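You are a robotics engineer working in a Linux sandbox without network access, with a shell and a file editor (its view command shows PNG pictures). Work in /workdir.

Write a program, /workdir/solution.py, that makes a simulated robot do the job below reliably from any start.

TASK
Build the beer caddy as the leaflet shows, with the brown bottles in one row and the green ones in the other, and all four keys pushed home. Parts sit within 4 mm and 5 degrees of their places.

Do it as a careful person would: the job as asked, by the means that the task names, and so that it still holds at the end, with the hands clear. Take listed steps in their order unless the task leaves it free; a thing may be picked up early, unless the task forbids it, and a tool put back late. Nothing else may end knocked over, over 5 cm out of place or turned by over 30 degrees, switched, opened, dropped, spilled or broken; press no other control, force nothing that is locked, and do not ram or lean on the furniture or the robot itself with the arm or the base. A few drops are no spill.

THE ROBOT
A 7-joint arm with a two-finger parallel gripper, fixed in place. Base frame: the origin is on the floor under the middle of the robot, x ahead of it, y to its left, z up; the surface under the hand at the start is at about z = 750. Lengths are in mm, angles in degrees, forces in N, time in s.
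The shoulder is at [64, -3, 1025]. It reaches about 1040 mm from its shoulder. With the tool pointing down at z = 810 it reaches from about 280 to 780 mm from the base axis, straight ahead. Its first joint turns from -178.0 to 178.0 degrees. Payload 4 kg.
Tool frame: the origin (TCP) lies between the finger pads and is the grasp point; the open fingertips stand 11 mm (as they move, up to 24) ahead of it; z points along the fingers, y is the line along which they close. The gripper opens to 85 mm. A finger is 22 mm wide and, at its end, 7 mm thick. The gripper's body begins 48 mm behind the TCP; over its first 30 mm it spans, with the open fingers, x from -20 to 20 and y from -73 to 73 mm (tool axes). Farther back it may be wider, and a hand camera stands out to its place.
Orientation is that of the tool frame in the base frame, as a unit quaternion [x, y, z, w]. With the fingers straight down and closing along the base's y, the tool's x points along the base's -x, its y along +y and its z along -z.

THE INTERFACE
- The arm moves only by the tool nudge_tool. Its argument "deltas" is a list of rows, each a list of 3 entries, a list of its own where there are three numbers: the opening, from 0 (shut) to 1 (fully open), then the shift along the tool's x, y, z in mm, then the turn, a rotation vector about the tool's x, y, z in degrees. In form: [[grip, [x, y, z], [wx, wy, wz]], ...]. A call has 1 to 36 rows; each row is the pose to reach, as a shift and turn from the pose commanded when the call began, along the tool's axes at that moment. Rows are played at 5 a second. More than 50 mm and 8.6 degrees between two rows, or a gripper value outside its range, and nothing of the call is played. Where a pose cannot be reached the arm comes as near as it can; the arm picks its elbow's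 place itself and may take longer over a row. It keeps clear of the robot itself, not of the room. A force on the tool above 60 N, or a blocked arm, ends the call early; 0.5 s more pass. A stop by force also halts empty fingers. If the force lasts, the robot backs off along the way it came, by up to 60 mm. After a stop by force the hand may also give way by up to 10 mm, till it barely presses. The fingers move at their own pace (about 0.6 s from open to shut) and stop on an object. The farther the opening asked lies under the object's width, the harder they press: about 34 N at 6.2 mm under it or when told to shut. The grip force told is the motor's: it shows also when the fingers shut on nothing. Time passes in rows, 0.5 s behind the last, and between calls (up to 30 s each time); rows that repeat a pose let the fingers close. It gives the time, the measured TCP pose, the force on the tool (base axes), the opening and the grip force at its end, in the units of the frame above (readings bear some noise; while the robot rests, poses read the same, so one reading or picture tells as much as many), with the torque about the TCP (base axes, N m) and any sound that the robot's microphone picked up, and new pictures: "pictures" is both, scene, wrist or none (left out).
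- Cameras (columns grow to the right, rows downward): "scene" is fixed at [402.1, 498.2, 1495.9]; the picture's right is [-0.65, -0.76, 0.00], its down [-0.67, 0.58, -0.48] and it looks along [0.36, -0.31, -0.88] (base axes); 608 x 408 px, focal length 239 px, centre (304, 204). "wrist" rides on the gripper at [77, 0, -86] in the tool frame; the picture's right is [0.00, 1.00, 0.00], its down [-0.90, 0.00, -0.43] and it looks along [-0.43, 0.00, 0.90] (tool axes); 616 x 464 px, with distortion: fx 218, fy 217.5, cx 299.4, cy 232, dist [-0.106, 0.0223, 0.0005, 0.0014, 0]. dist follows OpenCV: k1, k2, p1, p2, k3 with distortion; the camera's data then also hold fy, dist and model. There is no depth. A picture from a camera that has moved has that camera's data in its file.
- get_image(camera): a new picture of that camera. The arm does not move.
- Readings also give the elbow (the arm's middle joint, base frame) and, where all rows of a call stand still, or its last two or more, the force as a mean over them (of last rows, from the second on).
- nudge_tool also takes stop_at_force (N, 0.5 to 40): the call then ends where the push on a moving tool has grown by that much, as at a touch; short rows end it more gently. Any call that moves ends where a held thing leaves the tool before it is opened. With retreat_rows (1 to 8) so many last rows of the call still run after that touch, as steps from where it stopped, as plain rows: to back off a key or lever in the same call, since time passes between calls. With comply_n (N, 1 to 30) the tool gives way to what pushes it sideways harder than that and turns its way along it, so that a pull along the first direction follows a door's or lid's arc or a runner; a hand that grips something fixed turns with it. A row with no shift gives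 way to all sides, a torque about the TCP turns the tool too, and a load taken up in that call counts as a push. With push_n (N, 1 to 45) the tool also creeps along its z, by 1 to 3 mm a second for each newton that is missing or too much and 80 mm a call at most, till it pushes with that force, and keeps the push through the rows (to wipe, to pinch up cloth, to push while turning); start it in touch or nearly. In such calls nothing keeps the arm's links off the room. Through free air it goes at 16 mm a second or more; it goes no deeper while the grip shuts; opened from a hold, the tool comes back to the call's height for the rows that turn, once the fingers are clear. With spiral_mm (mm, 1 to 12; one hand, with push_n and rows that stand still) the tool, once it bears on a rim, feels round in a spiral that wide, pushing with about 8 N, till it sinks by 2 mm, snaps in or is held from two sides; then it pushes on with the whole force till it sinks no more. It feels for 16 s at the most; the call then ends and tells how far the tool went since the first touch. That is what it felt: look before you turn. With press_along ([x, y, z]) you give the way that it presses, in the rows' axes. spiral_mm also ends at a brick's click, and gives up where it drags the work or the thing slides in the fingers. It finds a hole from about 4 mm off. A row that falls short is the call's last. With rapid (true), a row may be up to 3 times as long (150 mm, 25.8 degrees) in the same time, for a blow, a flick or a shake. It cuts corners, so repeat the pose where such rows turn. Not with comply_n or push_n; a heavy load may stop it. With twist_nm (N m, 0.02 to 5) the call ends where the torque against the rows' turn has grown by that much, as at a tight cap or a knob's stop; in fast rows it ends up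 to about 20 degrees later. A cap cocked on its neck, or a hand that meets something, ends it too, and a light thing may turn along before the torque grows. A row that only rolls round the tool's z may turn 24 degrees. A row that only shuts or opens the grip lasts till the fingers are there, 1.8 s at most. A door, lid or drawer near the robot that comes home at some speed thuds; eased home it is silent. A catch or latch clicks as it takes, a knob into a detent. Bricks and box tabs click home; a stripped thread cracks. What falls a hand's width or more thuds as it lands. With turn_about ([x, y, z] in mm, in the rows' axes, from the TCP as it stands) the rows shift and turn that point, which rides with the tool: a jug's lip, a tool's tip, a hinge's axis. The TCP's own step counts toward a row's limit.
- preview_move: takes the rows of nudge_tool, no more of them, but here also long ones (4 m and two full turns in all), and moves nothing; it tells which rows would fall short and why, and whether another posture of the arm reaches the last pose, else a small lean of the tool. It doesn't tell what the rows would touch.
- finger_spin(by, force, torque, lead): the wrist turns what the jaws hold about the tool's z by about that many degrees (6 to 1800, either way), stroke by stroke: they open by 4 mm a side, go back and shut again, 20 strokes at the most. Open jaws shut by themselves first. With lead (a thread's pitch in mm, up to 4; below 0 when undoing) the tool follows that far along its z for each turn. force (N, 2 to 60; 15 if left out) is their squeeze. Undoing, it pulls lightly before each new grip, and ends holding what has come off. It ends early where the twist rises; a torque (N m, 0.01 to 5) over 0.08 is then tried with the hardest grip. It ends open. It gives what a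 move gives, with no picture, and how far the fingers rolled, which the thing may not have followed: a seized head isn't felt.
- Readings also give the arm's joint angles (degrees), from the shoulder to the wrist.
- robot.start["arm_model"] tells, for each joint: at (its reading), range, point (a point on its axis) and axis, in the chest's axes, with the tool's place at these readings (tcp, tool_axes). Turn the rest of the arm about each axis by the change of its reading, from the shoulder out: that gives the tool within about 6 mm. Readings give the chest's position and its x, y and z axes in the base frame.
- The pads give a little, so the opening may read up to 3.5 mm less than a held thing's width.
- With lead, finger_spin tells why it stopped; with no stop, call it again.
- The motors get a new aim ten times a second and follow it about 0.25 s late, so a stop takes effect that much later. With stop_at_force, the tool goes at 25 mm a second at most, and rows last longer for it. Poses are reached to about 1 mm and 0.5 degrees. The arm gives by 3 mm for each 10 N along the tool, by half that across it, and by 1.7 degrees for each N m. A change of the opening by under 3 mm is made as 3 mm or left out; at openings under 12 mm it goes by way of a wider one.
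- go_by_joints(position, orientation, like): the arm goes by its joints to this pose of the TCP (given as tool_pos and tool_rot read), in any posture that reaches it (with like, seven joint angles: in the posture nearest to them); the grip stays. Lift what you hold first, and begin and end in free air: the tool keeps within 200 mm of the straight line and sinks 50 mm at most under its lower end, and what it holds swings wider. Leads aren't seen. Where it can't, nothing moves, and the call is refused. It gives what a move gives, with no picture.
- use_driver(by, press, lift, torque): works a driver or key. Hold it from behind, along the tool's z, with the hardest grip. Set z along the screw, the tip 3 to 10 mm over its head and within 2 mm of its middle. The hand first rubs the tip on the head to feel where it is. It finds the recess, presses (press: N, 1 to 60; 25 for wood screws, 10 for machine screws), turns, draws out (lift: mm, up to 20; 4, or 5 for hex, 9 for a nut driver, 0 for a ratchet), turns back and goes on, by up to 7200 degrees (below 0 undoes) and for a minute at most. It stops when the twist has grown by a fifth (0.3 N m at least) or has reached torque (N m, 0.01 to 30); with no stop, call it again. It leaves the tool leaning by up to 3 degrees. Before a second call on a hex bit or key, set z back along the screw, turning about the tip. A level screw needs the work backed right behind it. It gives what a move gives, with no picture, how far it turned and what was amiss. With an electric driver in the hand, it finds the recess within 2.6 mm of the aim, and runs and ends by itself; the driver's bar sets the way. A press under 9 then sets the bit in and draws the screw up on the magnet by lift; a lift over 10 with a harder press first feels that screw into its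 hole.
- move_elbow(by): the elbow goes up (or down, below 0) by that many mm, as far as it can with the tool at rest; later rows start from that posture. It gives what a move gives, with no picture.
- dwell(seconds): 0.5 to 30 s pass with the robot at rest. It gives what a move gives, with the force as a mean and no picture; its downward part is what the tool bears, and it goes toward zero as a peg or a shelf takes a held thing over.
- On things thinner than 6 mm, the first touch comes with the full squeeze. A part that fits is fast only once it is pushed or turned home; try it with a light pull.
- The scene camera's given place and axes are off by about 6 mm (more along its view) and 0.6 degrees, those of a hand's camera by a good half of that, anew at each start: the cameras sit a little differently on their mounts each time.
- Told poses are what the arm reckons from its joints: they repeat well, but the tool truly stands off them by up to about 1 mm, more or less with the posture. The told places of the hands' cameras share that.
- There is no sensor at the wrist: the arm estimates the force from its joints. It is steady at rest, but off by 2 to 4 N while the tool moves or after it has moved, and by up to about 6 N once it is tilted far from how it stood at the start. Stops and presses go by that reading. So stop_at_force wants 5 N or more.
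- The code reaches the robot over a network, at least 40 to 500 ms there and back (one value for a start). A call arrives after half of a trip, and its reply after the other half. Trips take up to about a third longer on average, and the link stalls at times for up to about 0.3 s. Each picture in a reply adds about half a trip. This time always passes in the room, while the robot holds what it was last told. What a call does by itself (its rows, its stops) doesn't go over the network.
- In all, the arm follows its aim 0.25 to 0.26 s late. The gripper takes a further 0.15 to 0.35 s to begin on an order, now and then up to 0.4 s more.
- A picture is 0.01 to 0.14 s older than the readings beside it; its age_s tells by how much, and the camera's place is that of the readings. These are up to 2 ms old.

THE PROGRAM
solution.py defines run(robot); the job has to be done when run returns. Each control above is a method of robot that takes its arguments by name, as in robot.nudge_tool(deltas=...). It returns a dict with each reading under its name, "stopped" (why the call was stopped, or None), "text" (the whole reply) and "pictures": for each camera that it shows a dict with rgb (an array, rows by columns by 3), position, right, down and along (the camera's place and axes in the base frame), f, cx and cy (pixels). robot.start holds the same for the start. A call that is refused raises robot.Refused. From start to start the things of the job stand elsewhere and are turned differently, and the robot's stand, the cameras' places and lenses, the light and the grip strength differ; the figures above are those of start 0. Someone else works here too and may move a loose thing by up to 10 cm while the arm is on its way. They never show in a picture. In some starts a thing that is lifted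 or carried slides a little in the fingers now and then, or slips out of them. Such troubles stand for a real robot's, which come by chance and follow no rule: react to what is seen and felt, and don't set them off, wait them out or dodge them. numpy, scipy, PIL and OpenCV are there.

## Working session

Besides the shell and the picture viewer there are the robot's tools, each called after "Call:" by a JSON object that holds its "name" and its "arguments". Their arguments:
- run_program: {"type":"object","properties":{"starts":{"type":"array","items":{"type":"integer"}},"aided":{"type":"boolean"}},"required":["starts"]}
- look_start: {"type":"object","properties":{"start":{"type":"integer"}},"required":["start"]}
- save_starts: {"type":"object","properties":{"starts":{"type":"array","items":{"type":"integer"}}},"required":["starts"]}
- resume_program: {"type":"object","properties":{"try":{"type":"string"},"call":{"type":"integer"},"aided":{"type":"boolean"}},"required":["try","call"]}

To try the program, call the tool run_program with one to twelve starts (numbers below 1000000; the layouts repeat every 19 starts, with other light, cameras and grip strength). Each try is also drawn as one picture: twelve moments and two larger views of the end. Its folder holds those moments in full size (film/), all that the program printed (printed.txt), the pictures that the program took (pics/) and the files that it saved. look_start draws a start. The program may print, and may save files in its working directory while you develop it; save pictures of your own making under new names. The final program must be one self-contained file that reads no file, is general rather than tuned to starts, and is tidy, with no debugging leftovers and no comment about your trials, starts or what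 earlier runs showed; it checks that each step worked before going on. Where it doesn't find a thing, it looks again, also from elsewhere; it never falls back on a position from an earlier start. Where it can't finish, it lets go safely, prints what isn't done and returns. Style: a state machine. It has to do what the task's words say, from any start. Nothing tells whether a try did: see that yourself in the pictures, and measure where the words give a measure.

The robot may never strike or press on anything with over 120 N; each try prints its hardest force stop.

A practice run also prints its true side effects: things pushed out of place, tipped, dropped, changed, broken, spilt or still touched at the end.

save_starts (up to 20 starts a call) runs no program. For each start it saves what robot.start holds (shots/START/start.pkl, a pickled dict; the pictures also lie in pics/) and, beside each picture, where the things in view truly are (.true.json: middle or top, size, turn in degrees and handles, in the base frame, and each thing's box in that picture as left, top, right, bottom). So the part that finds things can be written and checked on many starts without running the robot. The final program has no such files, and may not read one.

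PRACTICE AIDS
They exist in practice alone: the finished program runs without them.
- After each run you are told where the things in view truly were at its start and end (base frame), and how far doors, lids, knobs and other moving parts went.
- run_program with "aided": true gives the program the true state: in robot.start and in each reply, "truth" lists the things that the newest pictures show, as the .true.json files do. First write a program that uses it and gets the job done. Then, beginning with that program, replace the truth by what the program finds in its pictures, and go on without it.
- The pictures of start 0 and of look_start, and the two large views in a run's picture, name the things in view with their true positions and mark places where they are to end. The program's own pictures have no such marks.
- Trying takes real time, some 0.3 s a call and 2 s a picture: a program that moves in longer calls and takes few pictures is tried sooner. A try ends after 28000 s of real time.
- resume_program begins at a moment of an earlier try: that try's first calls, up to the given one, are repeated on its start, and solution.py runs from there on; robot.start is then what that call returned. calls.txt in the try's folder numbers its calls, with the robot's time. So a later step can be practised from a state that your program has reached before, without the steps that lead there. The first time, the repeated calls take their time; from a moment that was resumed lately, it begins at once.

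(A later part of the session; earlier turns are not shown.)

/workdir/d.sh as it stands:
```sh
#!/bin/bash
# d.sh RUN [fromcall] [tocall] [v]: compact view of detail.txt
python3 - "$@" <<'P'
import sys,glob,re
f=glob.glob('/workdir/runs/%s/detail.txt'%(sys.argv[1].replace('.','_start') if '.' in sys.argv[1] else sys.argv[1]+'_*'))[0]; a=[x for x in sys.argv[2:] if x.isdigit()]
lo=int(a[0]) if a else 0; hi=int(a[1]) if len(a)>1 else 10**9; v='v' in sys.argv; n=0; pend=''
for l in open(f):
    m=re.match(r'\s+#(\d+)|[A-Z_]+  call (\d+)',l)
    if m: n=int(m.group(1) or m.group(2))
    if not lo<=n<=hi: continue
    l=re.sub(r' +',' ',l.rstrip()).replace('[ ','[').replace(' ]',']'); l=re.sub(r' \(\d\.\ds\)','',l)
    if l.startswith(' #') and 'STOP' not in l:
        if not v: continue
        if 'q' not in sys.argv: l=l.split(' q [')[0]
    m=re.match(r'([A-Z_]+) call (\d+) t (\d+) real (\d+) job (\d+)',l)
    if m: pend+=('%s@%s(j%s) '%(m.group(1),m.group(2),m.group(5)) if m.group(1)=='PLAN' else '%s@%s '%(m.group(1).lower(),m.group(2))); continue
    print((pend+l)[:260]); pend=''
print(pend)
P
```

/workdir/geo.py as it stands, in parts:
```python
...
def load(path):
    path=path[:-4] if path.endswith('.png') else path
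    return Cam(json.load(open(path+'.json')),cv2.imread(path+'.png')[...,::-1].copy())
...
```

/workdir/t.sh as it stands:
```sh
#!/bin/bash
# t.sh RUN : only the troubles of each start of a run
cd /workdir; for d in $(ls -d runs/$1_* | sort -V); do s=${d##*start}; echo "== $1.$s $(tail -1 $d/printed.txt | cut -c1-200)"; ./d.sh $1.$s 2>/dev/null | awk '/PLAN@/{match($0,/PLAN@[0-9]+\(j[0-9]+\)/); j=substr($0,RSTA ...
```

```bash
cd /workdir; python3 - <<'E'
import pickle,glob,numpy as np
np.set_printoptions(precision=0,suppress=True,linewidth=200)
for k in sorted(int(p.split('/')[-1]) for p in glob.glob('shots/*') if p.split('/')[-1].isdigit()):
    s=pickle.load(open(f'shots/{k}/start.pkl','rb'))
    print(k,np.array(s['tool_pos']),np.array(s['joint angles']),np.round(s['tool_rot'],2).tolist(),np.array(s['chest position']))
print(s['arm_model'])
E
```

```text
0 [ 317.  333. 1037.] [ 52.  16.  -1.  89.   0.  75. 128.] [0.0, 1.0, 0.0, 0.0] [   0.    0. 1025.]
1 [ 431.  160. 1034.] [-11.  20. -47.  91.  15.  75. 142.] [-0.0, 1.0, 0.0, 0.0] [  -0.    0. 1025.]
2 [ 458.   37. 1068.] [-42.  28. -73.  87.  26.  85. 148.] [-0.0, 1.0, 0.0, 0.0] [  -0.    0. 1025.]
3 [ 464.   18. 1092.] [-45.  34. -85.  82.  34.  94. 144.] [0.0, 1.0, 0.0, 0.0] [   0.    0. 1025.]
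4 [ 466.  254. 1064.] [ 20.  25. -20.  73.   8.  84. 141.] [0.0, 1.0, -0.0, 0.0] [  -0.    0. 1025.]
5 [ 460.  -16. 1105.] [-49.  27. -75.  81.  26.  92. 157.] [0.0, 1.0, 0.0, 0.0] [  -0.   -0. 1025.]
6 [ 342. -249. 1114.] [ -35.    8.    8.   85.   -1.   87. -137.] [0.0, 1.0, 0.0, 0.0] [  -0.    0. 1025.]
7 [ 441. -133. 1099.] [  -1.   12.   24.   83.   -5.   85. -155.] [-0.0, 1.0, 0.0, 0.0] [  -0.   -0. 1025.]
8 [ 347.  146. 1133.] [ 16.   1. -12.  89.   0.  90. 153.] [0.0, 1.0, 0.0, 0.0] [   0.   -0. 1025.]
9 [ 436. -148. 1104.] [   2.   13.   31.   82.   -7.   86. -151.] [0.0, 1.0, 0.0, 0.0] [  -0.    0. 1025.]
10 [ 416. -196. 1087.] [  -6.   14.   31.   85.   -7.   83. -144.] [0.0, 1.0, 0.0, 0.0] [  -0.   -0. 1025.]
11 [ 463.   48. 1092.] [-41.  34. -84.  82.  34.  94. 140.] [0.0, 1.0, 0.0, 0.0] [  -0.    0. 1025.]
12 [ 466.  280. 1072.] [ 28.  26. -11.  69.   5.  86. 142.] [0.0, 1.0, 0.0, 0.0] [   0.   -0. 1025.]
13 [ 448. -105. 1125.] [  12.   13.   36.   79.   -8.   90. -156.] [0.0, 1.0, 0.0, 0.0] [  -0.   -0. 1025.]
14 [ 395.  234. 1106.] [ 26.  14. -12.  80.   3.  86. 142.] [0.0, 1.0, 0.0, 0.0] [  -0.    0. 1025.]
15 [ 256.  381. 1068.] [ 60.  16.  -3.  83.   1.  81. 117.] [0.0, 1.0, -0.0, 0.0] [  -0.   -0. 1025.]
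16 [ 478. -259. 1043.] [ -10.   28.   37.   75.  -17.   82. -134.] [0.0, 1.0, -0.0, 0.0] [   0.   -0. 1025.]
17 [ 453.   77. 1118.] [-32.  23. -66.  78.  21.  92. 148.] [-0.0, 1.0, 0.0, 0.0] [   0.   -0. 1025.]
18 [ 445.  312. 1035.] [ 37.  26.  -3.  74.   1.  79. 140.] [0.0, 1.0, 0.0, 0.0] [  -0.    0. 1025.]
19 [ 492.   -4. 1026.] [-42.  32. -67.  87.  30.  81. 152.] [-0.0, 1.0, 0.0, 0.0] [   0.    0. 1025.]
21 [ 459.  -34. 1080.] [-136.  -38.  -84.   85.  -38.   97. -133.] [0.0, 1.0, 0.0, 0.0] [   0.   -0. 1025.]
31 [ 356. -291. 1053.] [ -43.   15.    2.   88.   -0.   77. -135.] [-0.0, 1.0, 0.0, 0.0] [   0.   -0. 1025.]
32 [ 427. -170. 1132.] [  -2.   13.   30.   77.   -6.   91. -148.] [0.0, 1.0, 0.0, 0.0] [  -0.    0. 1025.]
33 [ 452.  241. 1094.] [ 18.  22. -21.  72.   8.  88. 142.] [0.0, 1.0, 0.0, -0.0] [  -0.    0. 1025.]
34 [ 426. -174. 1133.] [  -4.   13.   29.   77.   -6.   92. -148.] [-0.0, 1.0, 0.0, 0.0] [   0.    0. 1025.]
35 [ 479. -256. 1065.] [ -12.   27.   33.   72.  -14.   86. -137.] [-0.0, 1.0, 0.0, 0.0] [   0.    0. 1025.]
36 [ 356. -291. 1096.] [ -41.   14.    5.   81.   -1.   85. -134.] [-0.0, 1.0, 0.0, 0.0] [   0.   -0. 1025.]
37 [ 335.  315. 1079.] [ 45.  15.  -5.  83.   1.  82. 130.] [-0.0, 1.0, 0.0, 0.0] [  -0.   -0. 1025.]
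38 [ 281.  364. 1041.] [ 59.  17.   0.  87.  -0.  76. 122.] [0.0, 1.0, 0.0, 0.0] [   0.    0. 1025.]
39 [ 422.  151. 1096.] [-10.  15. -42.  84.  10.  85. 147.] [0.0, 1.0, 0.0, 0.0] [   0.   -0. 1025.]
40 [ 370.  272. 1026.] [ 32.  16. -11.  92.   3.  73. 136.] [-0.0, 1.0, 0.0, -0.0] [   0.    0. 1025.]
41 [ 500. -213. 1053.] [  -6.   27.   33.   74.  -14.   84. -142.] [0.0, 1.0, 0.0, -0.0] [  -0.   -0. 1025.]
42 [ 385. -251. 1124.] [ -17.   14.   29.   78.   -6.   90. -135.] [-0.0, 1.0, 0.0, 0.0] [  -0.   -0. 1025.]
43 [ 456.   57. 1043.] [-39.  29. -72.  90.  28.  81. 144.] [-0.0, 1.0, 0.0, 0.0] [  -0.   -0. 1025.]
44 [ 450.   93. 1042.] [-30.  25. -64.  90.  23.  79. 144.] [-0.0, 1.0, 0.0, -0.0] [   0.    0. 1025.]
45 [ 454. -114. 1109.] [   7.   14.   31.   81.   -7.   88. -156.] [0.0, 1.0, 0.0, 0.0] [  -0.   -0. 1025.]
46 [ 407. -215. 1105.] [  -8.   14.   32.   82.   -7.   87. -140.] [0.0, 1.0, 0.0, 0.0] [  -0.    0. 1025.]
47 [ 449.   96. 1034.] [-30.  25. -64.  91.  23.  78. 143.] [0.0, 1.0, 0.0, -0.0] [  -0.   -0. 1025.]
48 [ 508. -191. 1032.] [   2.   28.   41.   77.  -18.   81. -141.] [0.0, 1.0, 0.0, 0.0] [   0.   -0. 1025.]
{'at': [1.56, 28.3, 41.11, 77.39, -18.41, 80.97, -141.07], 'range': [[-175.0, 175.0], [-126.0, 126.0], [-175.0, 175.0], [2.0, 145.0], [-175.0, 175.0], [-117.0, 117.0], [-175.0, 175.0]], 'point': [[60.0, 0.0, -128.4], [60.1, -5.4, 0.0], [160.0, -9.0, 185.2], [263.3, -1.4, 368.5], [426.9, -126.0, 333.9], [508.4, -191.6, 317.3], [508.6, -191.5, 149.9]], 'axis': [[0.0, 0.0, 1.0], [-0.0272, 0.9996, 0.0], [-0.4739, -0.0129, -0.8805], [0.5582, 0.7689, -0.3117], [-0.768, 0.621, 0.1564], [0.6288, 0.7776, 0.0002], [-0.0005, 0.0002, 1.0]], 'slides': [False, False, False, False, False, False, False], 'tcp': [508.7, -191.5, 7.8], 'tool_axes': [[-1.0, 0.0006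, -0.0005], [0.0006, 1.0, -0.0002], [0.0005, -0.0002, -1.0]]}
```

```bash
cd /workdir; ./t.sh 019 22 2>&1 | grep -v "^== 019.21" | awk '/^== /{skip=($2=="019.27"||$2=="019.30")} !skip' | grep -v "arm was stopped\|joint 1 at" | cut -c1-170
```

```text
== 019.19 Trouble: no way to take a key
PLAN@42(j0) end: end at [532.5 -293.7 892.] tilt 0 g0 -> [102. 0. 0.]
     carry@49  UNEXPECTED caddy end [489.0, -65.0, 932.0] yaw -100.0 tilt 1 off 12
PLAN@77(j1) end: end at [528.7 -337.5 892.] tilt 0 g0 -> [-102. 0. 0.]
      UNEXPECTED caddy floor [520.0, 97.0, 763.0] yaw 80.0 tilt 0 off 4
     release@104 verify@106  UNEXPECTED caddy end [502.0, -4.0, 884.0] yaw -100.0 tilt 0 off 5
PLAN@107(j2) None (27.8s)
     TROUBLE no way to take a key
PLAN@124(j2) None (15.9s)
     TROUBLE no way to take a key
PLAN@141(j2) None (16.2s)
     TROUBLE no way to take a key
== 019.20 END job 19 calls 793 t 1882 real 2717
PLAN@205(j5) side: side at [476.1 -282. 798.] tilt 0 g0 -> [0. -67.5 35.]
     carry@212  UNEXPECTED caddy side [331.0, 13.0, 935.0] yaw -90.0 tilt 3 off 5
     approach@214 align@215  UNEXPECTED caddy side [353.0, 13.0, 909.0] yaw -90.0 tilt 3 off 5
PLAN@456(j16) handle into the other end: handle at [419.7 -89.2 996.9] tilt 0 g5 -> [0. 0
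     insert@465  #468 STOP stopped in row 14: the force on the tool changed by as much [-0.6 -2.2 -1.9]
PLAN@476(j17) handle key: key at [572.5 316.6 780.] tilt 0 g4 -> [115.4 0. 232.]
     TROUBLE the key has slid in the fingers
PLAN@525(j17) handle key: key at [571.5 317.6 780.] tilt 0 g4 -> [115.4 0. 232.]
     TROUBLE the key has slid in the fingers
PLAN@573(j17) handle key: key at [571. 317.5 780.] tilt 0 g4 -> [115.4 0. 232.]
     TROUBLE the key has slid in the fingers
PLAN@619(j17) handle key: key at [570.5 317.5 780.] tilt 0 g4 -> [115.4 0. 232.]
     TROUBLE the key has slid in the fingers
PLAN@667(j17) handle key: key at [569.5 318.3 780.] tilt 0 g0 -> [115.4 0. 232.]
     TROUBLE the key has slid in the fingers
 
== 019.22 END job 14 calls 623 t 1979 real 2748
PLAN@27(j0) set down the key: key at [482.3 161.7 757.] tilt 90 g64 -> [676.8 -121.8 75
     approach@43 align@44  UNEXPECTED wedge key [684.0, -103.0, 760.0] yaw -165.0 tilt 86 off 16
     insert@45  #46 STOP stopped in row 1: the held thing left the tool; the commande [-0.8 -0.2 0.4]
     release@49 TROUBLE the key has slipped out
     recover@49 survey@51  UNEXPECTED wedge key [681.0, -103.0, 757.0] yaw 93.0 tilt 90 off 97
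PLAN@67(j0) set down the floor: floor at [609.6 7.2 763.] tilt 0 g0 -> [545. 18.4 750.]
     approach@74 align@75  UNEXPECTED caddy floor [545.0, 19.0, 775.0] yaw -100.0 tilt 3 off 6
PLAN@259(j7) short divider: short divider at [504. -177.5 788.] tilt 0 g0 -> [34. 0. 36.
     carry@266  UNEXPECTED short divider [544.0, 9.0, 991.0] yaw -100.0 tilt 4 off 4
PLAN@421(j14) green bottle: green bottle at [730.7 432.2 853.5] tilt 0 g6 -> [0. -33. 26.
     inspect@421 pick@421  UNEXPECTED amber ale bottle [566.0, -56.0, 871.0] yaw -117.0 tilt 0 off 5
     approach@432  #433 STOP stopped in row 7: the force on the tool changed by as much a [-1.7 0. -1.5]
     TROUBLE the hand touched something
     approach@436  #437 STOP stopped in row 7: the force on the tool changed by as much a [0.2 0.7 -2.2]
     TROUBLE the hand touched something
PLAN@468(j14) None
     TROUBLE no way to take a green bottle
PLAN@485(j14) None
     TROUBLE no way to take a green bottle
PLAN@502(j14) None
     TROUBLE no way to take a green bottle
PLAN@519(j14) None
== 019.23 END job 19 calls 743 t 1622 real 2532
PLAN@73(j1) end: end at [480.5 -526.4 892.] tilt 0 g4 -> [-102. 0. 0.]
     release@97 verify@99  UNEXPECTED caddy end [421.0, -199.0, 884.0] yaw -90.0 tilt 0 off 5
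PLAN@132(j2) floor key: key at [658.2 148.7 772.] tilt 0 g8 -> [115.4 0. 4.]
      #165 STOP stopped in row 10: the force on the tool changed by as much [-1.6 0.8 0.4]
     TROUBLE the part does not go in
      #185 STOP stopped in row 10: the force on the tool changed by as much [-0.1 0.4 2.3]
      #189 STOP stopped in row 10: the force on the tool changed by as much [-2.5 0.3 2.5]
     TROUBLE the part does not go in
PLAN@225(j2) floor key: key at [658.4 150.2 772.] tilt 0 g8 -> [115.4 0. 4.]
     insert@242  #245 STOP stopped in row 10: the force on the tool changed by as much [-1.6 -0.4 -0.2]
PLAN@517(j13) green bottle: green bottle at [367.8 338.8 853.5] tilt 0 g0 -> [-65.6 -33. 
     carry@524  UNEXPECTED pale ale bottle [463.0, -104.0, 1087.0] yaw 180.0 tilt 18 off 22
      UNEXPECTED pale ale bottle [464.0, -116.0, 1084.0] yaw 179.0 tilt 10 off 9
     approach@528 align@529  UNEXPECTED pale ale bottle [453.0, -149.0, 968.0] yaw 179.0 tilt 10 off 8
     insert@530  UNEXPECTED pale ale bottle [453.0, -149.0, 934.0] yaw 180.0 tilt 10 off 9
      UNEXPECTED pale ale bottle [452.0, -149.0, 934.0] yaw 180.0 tilt 10 off 8
     TROUBLE the part does not go in
     recover@549 carry@551  UNEXPECTED pale ale bottle [463.0, -117.0, 1083.0] yaw 180.0 tilt 11 off 8
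     approach@553 align@554  UNEXPECTED pale ale bottle [454.0, -149.0, 967.0] yaw 179.0 tilt 10 off 8
     insert@555  UNEXPECTED pale ale bottle [453.0, -150.0, 933.0] yaw 180.0 tilt 10 off 7
      UNEXPECTED pale ale bottle [453.0, -150.0, 934.0] yaw 180.0 tilt 11 off 8
     TROUBLE the part does not go in
== 019.24 END job 7 calls 545 t 1160 real 2151
PLAN@26(j0) set down the floor: floor at [540.1 -54.5 763.] tilt 0 g0 -> [445. -51.2 75
     inspect@26 pick@26  UNEXPECTED amber ale bottle [324.0, 297.0, 853.0] yaw 171.0 tilt 0 off 8
PLAN@195(j6) long divider: long divider at [494.6 -308.1 790.5] tilt 0 g7 -> [0. 0. 21.]
     carry@202  UNEXPECTED long divider [445.0, -51.0, 1064.0] yaw 110.0 tilt 3 off 4
     release@214 verify@216  UNEXPECTED long divider [433.0, -50.0, 801.0] yaw 90.0 tilt 28 off 12
PLAN@221(j7) short divider: short divider at [574. -263.1 788.] tilt 0 g0 -> [34. 0. 36.
     insert@232  UNEXPECTED long divider [432.0, -50.0, 801.0] yaw 90.0 tilt 28 off 13
      UNEXPECTED long divider [434.0, -50.0, 801.0] yaw 90.0 tilt 27 off 11
     TROUBLE the part does not go in
     recover@251 carry@252  UNEXPECTED long divider [433.0, -51.0, 801.0] yaw 90.0 tilt 27 off 12
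     TROUBLE the part does not go in
     approach@280 align@281  UNEXPECTED short divider [576.0, -262.0, 825.0] yaw -89.0 tilt 0 off 4
PLAN@309(j7) short divider: short divider at [574.6 -264. 788.] tilt 0 g0 -> [34. 0. 36.
     TROUBLE the part does not go in
      UNEXPECTED long divider [434.0, -51.0, 801.0] yaw 90.0 tilt 26 off 12
     TROUBLE the part does not go in
PLAN@401(j7) short divider: short divider at [414. -265.2 788.] tilt 0 g0 -> [34. 0. 36.
     TROUBLE the part does not go in
     TROUBLE the part does not go in
     recover@455 carry@456  #457 STOP stopped in row 13: the held thing left the tool; the command {'heard': 'thud'} [-0.7 -0.4 -0.9]
     recover@457 survey@459  UNEXPECTED short divider [400.0, -272.0, 779.0] yaw -89.0 tilt 60 off 17
== 019.25 END job 6 calls 412 t 1098 real 1931
PLAN@128(j3) floor key: key at [469.2 89.3 779.4] tilt 2 g8 -> [-115.4 0. 4.]
     release@152 verify@154  UNEXPECTED wedge key [470.0, 16.0, 776.0] yaw -90.0 tilt 0 off 4
PLAN@199(j6) long divider: long divider at [502.5 -361.9 790.5] tilt 0 g7 -> [0. 0. 21.]
     release@216 verify@218  UNEXPECTED long divider [459.0, -103.0, 801.0] yaw -90.0 tilt 26 off 12
     TROUBLE the long divider is not in its place
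     TROUBLE the long divider is not to be seen
     TROUBLE the long divider is not to be seen
     TROUBLE the long divider is not to be seen
     TROUBLE the long divider is not to be seen
     TROUBLE the long divider is not to be seen
     TROUBLE the long divider is not to be seen
     TROUBLE the long divider is not to be seen
     TROUBLE the long divider is not to be seen
     TROUBLE the long divider is not to be seen
     TROUBLE the long divider is not to be seen
     TROUBLE the long divider is not to be seen
== 019.26 Trouble: the long divider is not to be seen
PLAN@27(j0) set down the brown bottle: brown bottle at [449.8 154.6 853.5] tilt 0 g0 ->
     carry@34  UNEXPECTED amber ale bottle [425.0, 502.0, 889.0] yaw -62.0 tilt 3 off 6
     approach@36 align@37  UNEXPECTED amber ale bottle [425.0, 502.0, 863.0] yaw -62.0 tilt 3 off 6
PLAN@44(j0) set down the floor: floor at [589.8 -41.9 763.] tilt 0 g0 -> [495. -45.3 75
     inspect@44 pick@44  UNEXPECTED amber ale bottle [420.0, 503.0, 845.0] yaw -62.0 tilt 0 off 11
     approach@51 align@53  UNEXPECTED caddy floor [495.0, -46.0, 772.0] yaw -90.0 tilt 5 off 11
      UNEXPECTED caddy floor [495.0, -46.0, 771.0] yaw -90.0 tilt 5 off 9
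      UNEXPECTED caddy floor [494.0, -45.0, 772.0] yaw -90.0 tilt 5 off 9
PLAN@67(j0) end: end at [516.2 -427.8 892.] tilt 0 g16 -> [102. 0. 0.]
     carry@74  UNEXPECTED caddy end [490.0, 124.0, 945.0] yaw -90.0 tilt 2 off 4
PLAN@241(j6) long divider: long divider at [519.5 -295.8 790.5] tilt 0 g7 -> [0. 0. 21.]
     release@258 verify@260  UNEXPECTED long divider [508.0, -45.0, 801.0] yaw -90.0 tilt 28 off 13
     pick@265 TROUBLE the fingers missed the long divider
     recover@269 survey@271  UNEXPECTED long divider [510.0, -45.0, 801.0] yaw -90.0 tilt 31 off 16
     TROUBLE the long divider is not to be seen
     TROUBLE the long divider is not to be seen
     TROUBLE the long divider is not to be seen
== 019.28 END job 19 calls 518 t 1564 real 2382
== 019.29 END job 19 calls 670 t 1531 real 2406
PLAN@165(j3) floor key: key at [329.9 424.7 772.] tilt 0 g8 -> [-115.4 0. 4.]
     TROUBLE the key has slid in the fingers
PLAN@213(j3) floor key: key at [329. 424.5 772.] tilt 0 g8 -> [-115.4 0. 4.]
     inspect@213  UNEXPECTED wedge key [507.0, 129.0, 780.0] yaw 129.0 tilt 0 off 6
PLAN@303(j7) short divider: short divider at [535.5 -323.1 788.] tilt 0 g0 -> [34. 0. 36
      #310 STOP stopped in row 7: the held thing left the tool; the commande [-0.4 0.8 -1.3]
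     TROUBLE the hand touched something
PLAN@378(j9) brown bottle: brown bottle at [429.7 240.6 853.5] tilt 0 g0 -> [65.6 33. 26
     carry@386  UNEXPECTED amber ale bottle [477.0, -63.0, 1081.0] yaw 90.0 tilt 0 off 4
      UNEXPECTED amber ale bottle [486.0, -27.0, 973.0] yaw 90.0 tilt 0 off 5
PLAN@407(j10) brown bottle: brown bottle at [324.4 240.3 853.5] tilt 0 g0 -> [-65.6 33. 2
     carry@414  UNEXPECTED amber ale bottle [475.0, -129.0, 1068.0] yaw 105.0 tilt 0 off 16
PLAN@573(j17) handle key: key at [628.1 132.9 772.] tilt 0 g0 -> [-115.4 0. 232.]
     inspect@573  UNEXPECTED caddy handle [519.0, -96.0, 996.0] yaw 90.0 tilt 0 off 5
     TROUBLE the key has slid in the fingers
```

```bash
cd /workdir; ./d.sh 019.25 205 225 v; ./d.sh 019.24 206 221 v;  ./d.sh 019.28 190 225 v | grep -A16 "long"
```

```text
 #206 rows 7 sf 25 p [486.9 -361.2 869.] F [0.6 1.8 -2.7] w 6.0
carry@206  #207 rows 20 sf None p [465.4 -87.8 1101.2] F [1.8 2. -1.3] w 6.0
 [61] slide pic 208 still sh 0.95 n 86 T-est [-0.7 -0.1 0.3] yaw 0.0 tilt 0/0.3
approach@208  #209 rows 35 sf 15 p [470.7 -88.2 851.8] F [0.3 2.5 -0.8] w 6.0
align@209  [62] slide pic 210 still sh 0.93 n 86 T-est [-0. 0.7 -0.5] yaw 0.0 tilt 0/0.2
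 [63] hold pic 210 xzp [0.2 -0.1 0.2] cad [0.3 -0.6 -0.2 -0.2 0.] sh 0.87 n 83 sup 0.55 T-est [0.3 0.3 -0.6] yaw 0.1 tilt 0/0.4 | T-est [0.1 -0. 0.2]
insert@210  #211 rows 3 sf 14 p [470.6 -88. 846.2] F [-0.3 1.4 -0.4] w 6.0
 #212 rows 2 sf 14 p [471.7 -87.5 845.1] F [-1. 1.7 -0.1] w 6.0
 #213 rows 8 sf 14 p [471.4 -87.3 837.4] F [-0.2 2.4 -0.9] w 6.0
 #214 rows 2 sf 12 p [471.1 -87.4 841.6] F [-1.3 1.6 -1.4] w 6.0
 #215 rows 4 sf 16.0 p [471.6 -87.2 836.7] F [-1.3 2.6 4.4] w 6.0
 touch beyond 0.1
 #216 rows 2 sf None p [471.6 -87.2 836.7] F [-0.5 2.3 0.1] w 6.0
release@216  #217 rows 1 sf None p [471.6 -87.2 836.7] F [-0.4 2.2 -0.2] w 22.0
 #218 rows 8 sf 15 p [471. -87.4 886.5] F [1.2 2. -0.9] w 22.0
verify@218  UNEXPECTED long divider [459.0, -103.0, 801.0] yaw -90.0 tilt 26 off 12
 [64] seat pic 219 d [-0. 1. -0. -0.4 -0. -0.2] cad [0.2 -0.3 -0.1 -0.1 0.] sh 0.21 n 35 err 0.26 T-est [0.2 10.7 -2.3] yaw 0.3 tilt 26/0.4
 #220 rows 11 sf None p [462.7 -90.9 970.8] F [0.4 0.5 -1.6] w 22.0
 #222 rows 21 sf None p [463.1 -116.5 969.9] F [2.6 1.3 -0.5] w 22.0
 [65] seat pic 223 d [-0.1 1.7 21.9 -0.4 -0.1 -0.2] cad [0. -0.4 -0.1 -0.1 0.] sh 0.20 n 115 err 5.48 T-est [0.4 10.2 -24.1] yaw 0.3 tilt 26/0.4
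TROUBLE the long divider is not in its place
recover@223  #224 rows 5 sf 30 p [462.9 -116.3 984.7] F [3. 1.2 -1.1] w 22.0
survey@224  #225 rows 9 sf None p [429.3 -280.6 1129.6] F [1.5 1.9 -0.1] w 22.0

approach@206  #207 rows 35 sf 15 p [446. -66.2 854.8] F [-0.9 0.1 -0.5] w 6.0
align@207  [62] slide pic 208 still sh 0.99 n 81 T-est [-0.9 0.4 0.] yaw -0.1 tilt 1/0.2
 [63] hold pic 208 xzp [1.1 0.2 0.] cad [0.3 -0.1 0.5 -0.1 0.] sh 0.92 n 89 sup 0.71 T-est [0.2 0.4 0.2] yaw 0.1 tilt 1/0.2 | T-est [0.7 0.1 -0.5]
insert@208  #209 rows 3 sf 14 p [444.7 -67.5 849.8] F [0.2 0.8 1.7] w 6.0
 #210 rows 2 sf 14 p [445.6 -67.5 848.7] F [-0.6 0.4 -0.2] w 6.0
 #211 rows 8 sf 14 p [445.8 -67.7 841.8] F [-2. 0.2 -0.8] w 6.0
 #212 rows 2 sf 12 p [445.7 -67.6 845.8] F [-0.5 -0.8 -2.4] w 6.0
 #213 rows 4 sf 16.0 p [445.8 -67.9 840.1] F [-1. -0.6 4.1] w 6.0
 touch beyond 0.4
 #214 rows 2 sf None p [445.8 -67.7 840.4] F [-0.9 0.8 0.6] w 6.0
release@214  #215 rows 1 sf None p [445.7 -67.6 840.2] F [0. -0.3 -0.9] w 22.0
 #216 rows 8 sf 15 p [446.1 -69.2 890.2] F [0. -0.7 -1.8] w 22.0
verify@216  UNEXPECTED long divider [433.0, -50.0, 801.0] yaw 90.0 tilt 28 off 12
 [64] seat pic 217 d [-0.3 0.1 0.1 -0.5 -0.1 0.] cad [0.3 0.1 0.5 -0.1 0.] sh 0.40 n 90 err 0.10 T-est [0.9 11.9 -3.1] yaw 0.1 tilt 28/0.5
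 #218 rows 5 sf None p [445.3 -65.4 970.5] F [0.4 0.3 -0.4] w 22.0
 #220 rows 25 sf None p [436.7 -38.7 969.5] F [0.4 0. 1.3] w 22.0
 [65] seat pic 221 d [0.6 0.1 -0.2 -0.4 0. -0.] cad [0. 0.2 0.5 -0.2 0.] sh 0.38 n 257 err 0.16 T-est [0.3 11.8 -2.8] yaw 0.2 tilt 28/0.4
PLAN@221(j7)  plan short divider: short divider at [574. -263.1 788.] tilt 0 g0 -> [34. 0. 36.]
inspect@221 pick@221 
PLAN@198(j6)  plan long divider: long divider at [491.7 -209.9 790.5] tilt 0 g7 -> [0. 0. 21.]
inspect@198 pick@198  #199 rows 31 sf None p [476.6 -210.1 874.] F [1.1 0.9 1.] w 25.2
 [59] refit pic 200 long divider d [-0.2 0.3 -0.] sh 0.90 n 149 T-est [0.5 -0.4 -0.5] yaw -0.3 tilt 0/0.0
 #201 rows 2 sf None p [476.7 -210. 874.3] F [0.8 0.8 0.9] w 21.8
 #202 rows 8 sf 10 p [476.2 -209.4 823.4] F [0. -0.6 1.3] w 21.8
 #203 rows 1 sf None p [476.4 -209.6 823.9] F [0.2 -0.7 1.4] w 5.9
 #205 rows 7 sf 25 p [476.6 -209.9 869.2] F [-0.5 0.7 -1.1] w 5.9
carry@205  #206 rows 21 sf None p [439.2 58.4 1100.5] F [0.7 0.3 -0.4] w 5.9
 [61] slide pic 207 still sh 0.87 n 88 T-est [-0.2 0.4 -0.] yaw -0.0 tilt 0/0.3
approach@207  #208 rows 35 sf 15 p [443.8 60.2 852.] F [0.5 0. 1.4] w 5.9
align@208  [62] slide pic 209 still sh 0.95 n 88 T-est [-0.2 -0.2 0.4] yaw -0.3 tilt 0/0.2
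 [63] hold pic 209 xzp [0.4 0.7 -0.2] cad [0.3 0.1 0.2 0. 0.] sh 0.91 n 85 sup 0.92 T-est [0.2 -0.3 1.2] yaw -0.3 tilt 0/0.3 | T-est [-0.2 0.3 -0.2]
insert@209  #210 rows 3 sf 14 p [444.9 60.4 846.2] F [0.6 1.2 1.6] w 5.9
 #211 rows 2 sf 14 p [445. 60.6 846.2] F [1. 0. 1.] w 5.9
 #212 rows 8 sf 14 p [444.9 60.9 838.4] F [0.3 -0.6 0.6] w 5.9
 #213 rows 2 sf 12 p [444.9 61.1 843.3] F [0.7 -0.5 -0.2] w 5.9
 #214 rows 4 sf 16.0 p [444.6 61.1 836.7] F [0.5 0.7 5.2] w 5.9
 touch beyond 0.9
 #215 rows 2 sf None p [444.7 61.3 836.7] F [0.6 0.8 1.3] w 5.9
```

```bash
cd /workdir; sed -n 212,220p runs/019_start25/calls.txt; cat > xp.py <<'E'
import numpy as np
def show(robot,tag,word='long divider'):
    r=robot.get_image(camera='wrist'); tr=r.get('truth'); tr=tr['things'] if isinstance(tr,dict) else tr
    print(tag,[(t['centre'],t['tilt']) for t in tr if word in t['name']],r.get('gripper_width'),r.get('time'))
def go(robot,w,dz=0,n=1,**k):
    r=robot.nudge_tool(deltas=[[w/85,[0,0,dz*(i+1)/n],[0,0,0]] for i in range(n)],pictures='none',**k)
    print('  ',w,dz,r['tool_pos'],r['ft_force'],r['gripper_width'],r['time'])
E
cat xp.py > solution.py; cat >> solution.py <<'E'
def run(robot):
    print(robot.start['tool_pos'],robot.start['gripper_width'])
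    show(robot,'held')
    go(robot,22); show(robot,'open')
    robot.dwell(seconds=2); show(robot,'later')
    go(robot,22,-50,7); show(robot,'up')
E
```

```text
212 506.5 s nudge_tool
213 508.9 s nudge_tool
214 510.1 s nudge_tool
215 511.8 s nudge_tool
216 513.0 s nudge_tool
217 514.2 s nudge_tool
218 517.2 s nudge_tool
219 517.5 s get_image
220 522.4 s nudge_tool
```

Call:
{"name": "resume_program", "arguments": {"try": "019_start25", "call": 216, "aided": true}}

```text
start 25: the program ran to its end; ended at 519 s after 7 calls; force stops 0; side effects: none; picture: runs/021_start25/film.png
truly, at the start (base frame, mm): caddy floor middle [416.0, -146.0, 763.0], turned 29.0 degrees; caddy end middle [506.0, -536.0, 892.0], turned -89.0 degrees; caddy side middle [504.0, -448.0, 798.0], turned 1.0 degrees; short divider middle [421.0, -318.0, 788.0], turned -89.0 degrees; caddy end middle [505.0, -492.0, 892.0], turned -89.0 degrees; caddy side middle [503.0, -404.0, 798.0], turned 1.0 degrees; short divider middle [581.0, -314.0, 788.0], turned -89.0 degrees; long divider middle [502.0, -360.0, 790.0], turned 1.0 degrees; caddy handle middle [480.0, 171.0, 778.0], turned 0.0 degrees; wedge key middle [351.0, 84.0, 772.0], turned 0.0 degrees; wedge key middle [426.0, 247.0, 780.0], turned 154.0 degrees; wedge key middle [469.0, 91.0, 780.0], turned -31.0 degrees; wedge key middle [662.0, 175.0, 772.0], turned 98.0 degrees; amber ale bottle middle [375.0, 240.0, 853.0], turned -90.0 degrees; amber ale bottle middle [480.0, 240.0, 853.0], turned -90.0 degrees; amber ale bottle middle [615.0, 239.0, 853.0], turned 176.0 degrees
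truly, at the end (base frame, mm): caddy floor middle [471.0, -103.0, 763.0], turned -90.0 degrees; caddy end middle [471.0, -205.0, 884.0], turned -90.0 degrees; caddy side middle [539.0, -103.0, 825.0], turned -90.0 degrees; short divider middle [421.0, -318.0, 788.0], turned -89.0 degrees; caddy end middle [471.0, 0.0, 884.0], turned -90.0 degrees; caddy side middle [403.0, -102.0, 825.0], turned -90.0 degrees; short divider middle [581.0, -314.0, 788.0], turned -89.0 degrees; long divider middle [471.0, -103.0, 803.0], turned -90.0 degrees; caddy handle middle [480.0, 171.0, 778.0], turned 0.0 degrees; wedge key middle [351.0, 84.0, 772.0], turned 0.0 degrees; wedge key middle [426.0, 247.0, 780.0], turned 154.0 degrees; wedge key middle [471.0, -219.0, 776.0], turned 90.0 degrees; amber ale bottle middle [375.0, 240.0, 853.0], turned -90.0 degrees; amber ale bottle middle [480.0, 240.0, 853.0], turned -90.0 degrees; amber ale bottle middle [615.0, 239.0, 853.0], turned 176.0 degrees; pale ale bottle middle [375.0, 327.0, 853.0], turned -90.0 degrees
[471.6, -87.3, 836.8] 6.0
held [([471.0, -103.0, 804.0], 0)] None None
   22 0 [471.6, -87.3, 836.8] [-0.5, 2.2, -0.2] 22.0 514.1
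open [([471.0, -103.0, 804.0], 0)] None None
later [([471.0, -103.0, 803.0], 0)] None None
   22 -50 [471.1, -87.4, 886.6] [0.5, 2.7, -1.6] 22.0 518.9
up [([471.0, -103.0, 803.0], 0)] None None
```

```bash
cd /workdir; cat xp.py > solution.py; cat >> solution.py <<'E'
def run(robot):
    go(robot,22)
    go(robot,22,-50,7,stop_at_force=15); show(robot,'up')
    robot.dwell(seconds=2); show(robot,'later')
    robot.dwell(seconds=20); show(robot,'later')
E
python3 show.py 019.25 63 64 65 both s=2 c=4 pad=50
```

```text
(no output)
```

Call:
{"name": "resume_program", "arguments": {"try": "019_start25", "call": 216, "aided": true}}

```text
start 25: the program ran to its end; ended at 540 s after 7 calls; force stops 0; side effects: none; picture: runs/022_start25/film.png
truly, at the start (base frame, mm): caddy floor middle [416.0, -146.0, 763.0], turned 29.0 degrees; caddy end middle [506.0, -536.0, 892.0], turned -89.0 degrees; caddy side middle [504.0, -448.0, 798.0], turned 1.0 degrees; short divider middle [421.0, -318.0, 788.0], turned -89.0 degrees; caddy end middle [505.0, -492.0, 892.0], turned -89.0 degrees; caddy side middle [503.0, -404.0, 798.0], turned 1.0 degrees; short divider middle [581.0, -314.0, 788.0], turned -89.0 degrees; long divider middle [502.0, -360.0, 790.0], turned 1.0 degrees; caddy handle middle [480.0, 171.0, 778.0], turned 0.0 degrees; wedge key middle [351.0, 84.0, 772.0], turned 0.0 degrees; wedge key middle [426.0, 247.0, 780.0], turned 154.0 degrees; wedge key middle [469.0, 91.0, 780.0], turned -31.0 degrees; wedge key middle [662.0, 175.0, 772.0], turned 98.0 degrees; amber ale bottle middle [375.0, 240.0, 853.0], turned -90.0 degrees; amber ale bottle middle [480.0, 240.0, 853.0], turned -90.0 degrees; amber ale bottle middle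 [615.0, 239.0, 853.0], turned 176.0 degrees
truly, at the end (base frame, mm): caddy floor middle [471.0, -103.0, 763.0], turned -90.0 degrees; caddy end middle [471.0, -205.0, 884.0], turned -90.0 degrees; caddy side middle [539.0, -103.0, 825.0], turned -90.0 degrees; short divider middle [421.0, -318.0, 788.0], turned -89.0 degrees; caddy end middle [471.0, 0.0, 884.0], turned -90.0 degrees; caddy side middle [403.0, -102.0, 825.0], turned -90.0 degrees; short divider middle [581.0, -314.0, 788.0], turned -89.0 degrees; long divider middle [471.0, -103.0, 803.0], turned -90.0 degrees; caddy handle middle [480.0, 171.0, 778.0], turned 0.0 degrees; wedge key middle [351.0, 84.0, 772.0], turned 0.0 degrees; wedge key middle [426.0, 247.0, 780.0], turned 154.0 degrees; wedge key middle [471.0, -219.0, 776.0], turned 90.0 degrees; amber ale bottle middle [375.0, 240.0, 853.0], turned -90.0 degrees; amber ale bottle middle [480.0, 240.0, 853.0], turned -90.0 degrees; amber ale bottle middle [615.0, 239.0, 853.0], turned 176.0 degrees; pale ale bottle middle [375.0, 327.0, 853.0], turned -90.0 degrees
   22 0 [471.6, -87.3, 836.8] [-0.5, 2.2, -0.2] 22.0 514.1
   22 -50 [471.2, -87.8, 886.6] [1.6, 2.3, -0.3] 22.0 516.7
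up [([471.0, -103.0, 803.0], 0)] None None
later [([471.0, -103.0, 803.0], 0)] None None
later [([471.0, -103.0, 803.0], 0)] None None
```

View /workdir/v/a.png

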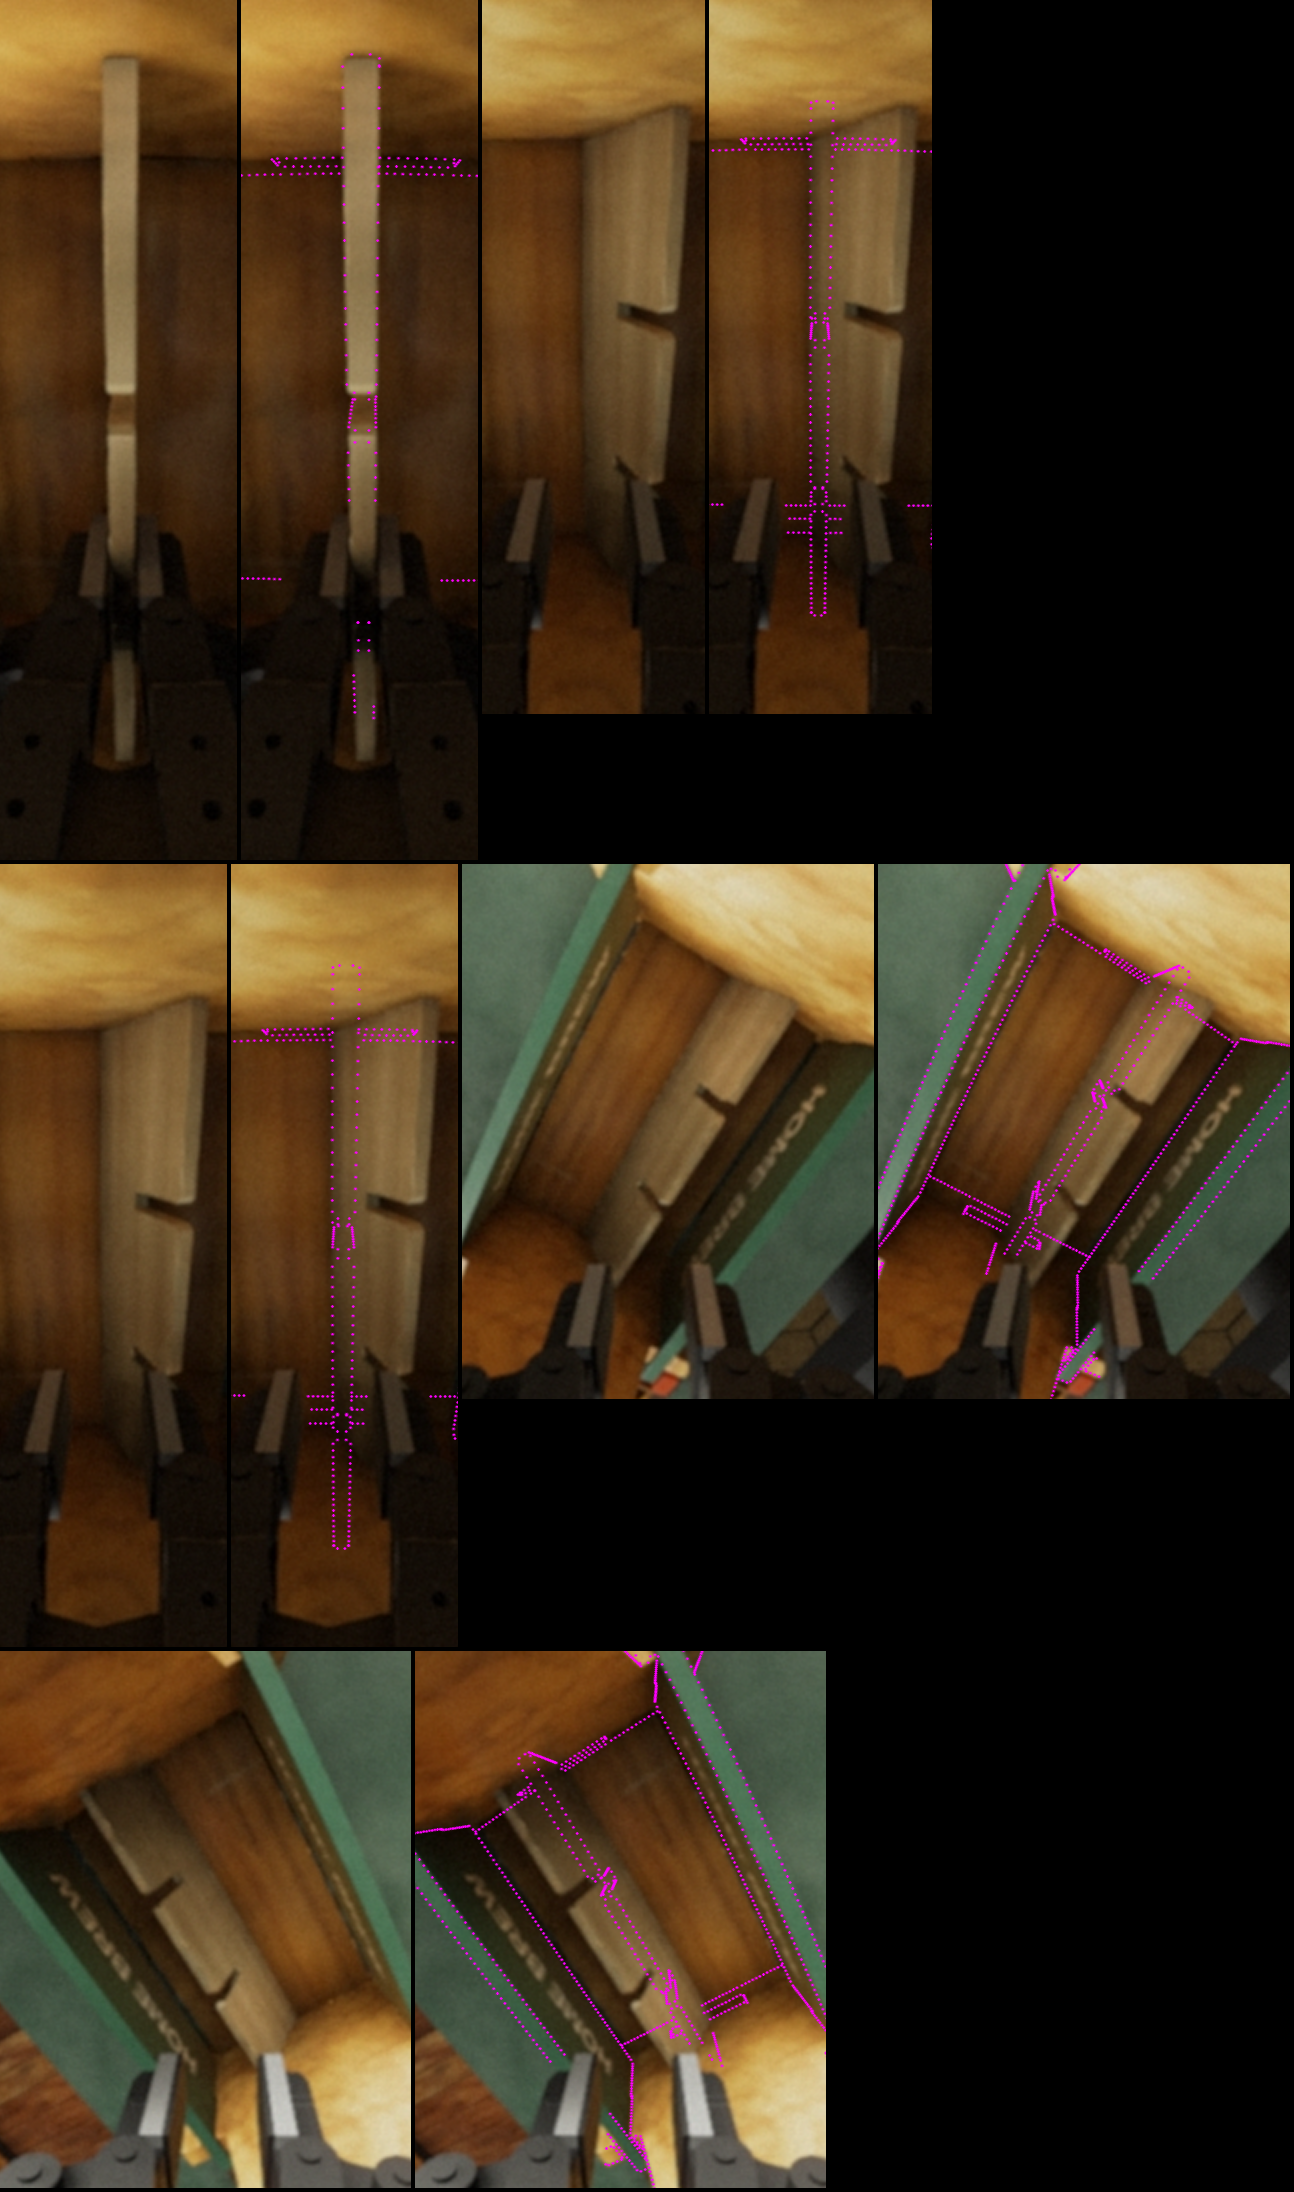

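```bash
cd /workdir; cat xp.py > solution.py; cat >> solution.py <<'E'
def side(robot,w,dy,n):
    r=robot.nudge_tool(deltas=[[w/85,[0,dy*(i+1)/n,0],[0,0,0]] for i in range(n)],pictures='none'); return r['tool_pos']
def run(robot):
    go(robot,9); show(robot,'9')
    go(robot,22)
    for d in (1,2,3,4,5):
        p=side(robot,22,8+d,12); show(robot,'push %d %s'%(d,p)); side(robot,22,-8-d,24); show(robot,'back')
    go(robot,8); show(robot,'8')
    go(robot,8,-30,10); show(robot,'up')
    robot.dwell(seconds=2); show(robot,'later')
E
```

```text
(no output)
```

Call:
{"name": "resume_program", "arguments": {"try": "019_start25", "call": 216, "aided": true}}

```text
start 25: the program ran to its end; ended at 565 s after 29 calls; force stops 0; side effects: none; picture: runs/023_start25/film.png
truly, at the start (base frame, mm): caddy floor middle [416.0, -146.0, 763.0], turned 29.0 degrees; caddy end middle [506.0, -536.0, 892.0], turned -89.0 degrees; caddy side middle [504.0, -448.0, 798.0], turned 1.0 degrees; short divider middle [421.0, -318.0, 788.0], turned -89.0 degrees; caddy end middle [505.0, -492.0, 892.0], turned -89.0 degrees; caddy side middle [503.0, -404.0, 798.0], turned 1.0 degrees; short divider middle [581.0, -314.0, 788.0], turned -89.0 degrees; long divider middle [502.0, -360.0, 790.0], turned 1.0 degrees; caddy handle middle [480.0, 171.0, 778.0], turned 0.0 degrees; wedge key middle [351.0, 84.0, 772.0], turned 0.0 degrees; wedge key middle [426.0, 247.0, 780.0], turned 154.0 degrees; wedge key middle [469.0, 91.0, 780.0], turned -31.0 degrees; wedge key middle [662.0, 175.0, 772.0], turned 98.0 degrees; amber ale bottle middle [375.0, 240.0, 853.0], turned -90.0 degrees; amber ale bottle middle [480.0, 240.0, 853.0], turned -90.0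 degrees; amber ale bottle middle [615.0, 239.0, 853.0], turned 176.0 degrees
truly, at the end (base frame, mm): caddy floor middle [471.0, -103.0, 763.0], turned -90.0 degrees; caddy end middle [471.0, -205.0, 884.0], turned -90.0 degrees; caddy side middle [539.0, -103.0, 825.0], turned -90.0 degrees; short divider middle [421.0, -318.0, 788.0], turned -89.0 degrees; caddy end middle [471.0, 0.0, 884.0], turned -90.0 degrees; caddy side middle [403.0, -102.0, 825.0], turned -90.0 degrees; short divider middle [581.0, -314.0, 788.0], turned -89.0 degrees; long divider middle [471.0, -103.0, 803.0], turned -90.0 degrees; caddy handle middle [480.0, 171.0, 778.0], turned 0.0 degrees; wedge key middle [351.0, 84.0, 772.0], turned 0.0 degrees; wedge key middle [426.0, 247.0, 780.0], turned 154.0 degrees; wedge key middle [471.0, -219.0, 776.0], turned 90.0 degrees; amber ale bottle middle [375.0, 240.0, 853.0], turned -90.0 degrees; amber ale bottle middle [480.0, 240.0, 853.0], turned -90.0 degrees; amber ale bottle middle [615.0, 239.0, 853.0], turned 176.0 degrees; pale ale bottle middle [375.0, 327.0, 853.0], turned -90.0 degrees
   9 0 [471.6, -87.3, 836.8] [-0.4, 2.2, -0.2] 10.0 514.2
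9 [([471.0, -103.0, 804.0], 0)] None None
   22 0 [471.6, -87.3, 836.8] [-0.5, 2.2, -0.2] 22.0 515.6
push 1 [461.9, -87.6, 836.9] [([463.0, -103.0, 802.0], 17)] None None
back [([467.0, -103.0, 803.0], 8)] None None
push 2 [460.9, -86.8, 836.6] [([462.0, -103.0, 802.0], 18)] None None
back [([467.0, -103.0, 803.0], 8)] None None
push 3 [460.3, -87.6, 836.6] [([462.0, -103.0, 802.0], 18)] None None
back [([467.0, -103.0, 803.0], 8)] None None
push 4 [459.3, -87.1, 836.5] [([461.0, -103.0, 802.0], 20)] None None
back [([467.0, -103.0, 803.0], 9)] None None
push 5 [458.2, -87.8, 836.6] [([461.0, -103.0, 802.0], 20)] None None
back [([467.0, -103.0, 803.0], 8)] None None
   8 0 [471.1, -87.6, 836.7] [0.8, 2.0, 0.2] 8.0 559.9
8 [([472.0, -103.0, 804.0], 1)] None None
   8 -30 [471.3, -87.4, 866.5] [1.9, 2.0, 0.0] 8.0 562.6
up [([471.0, -103.0, 803.0], 0)] None None
later [([471.0, -103.0, 803.0], 0)] None None
```

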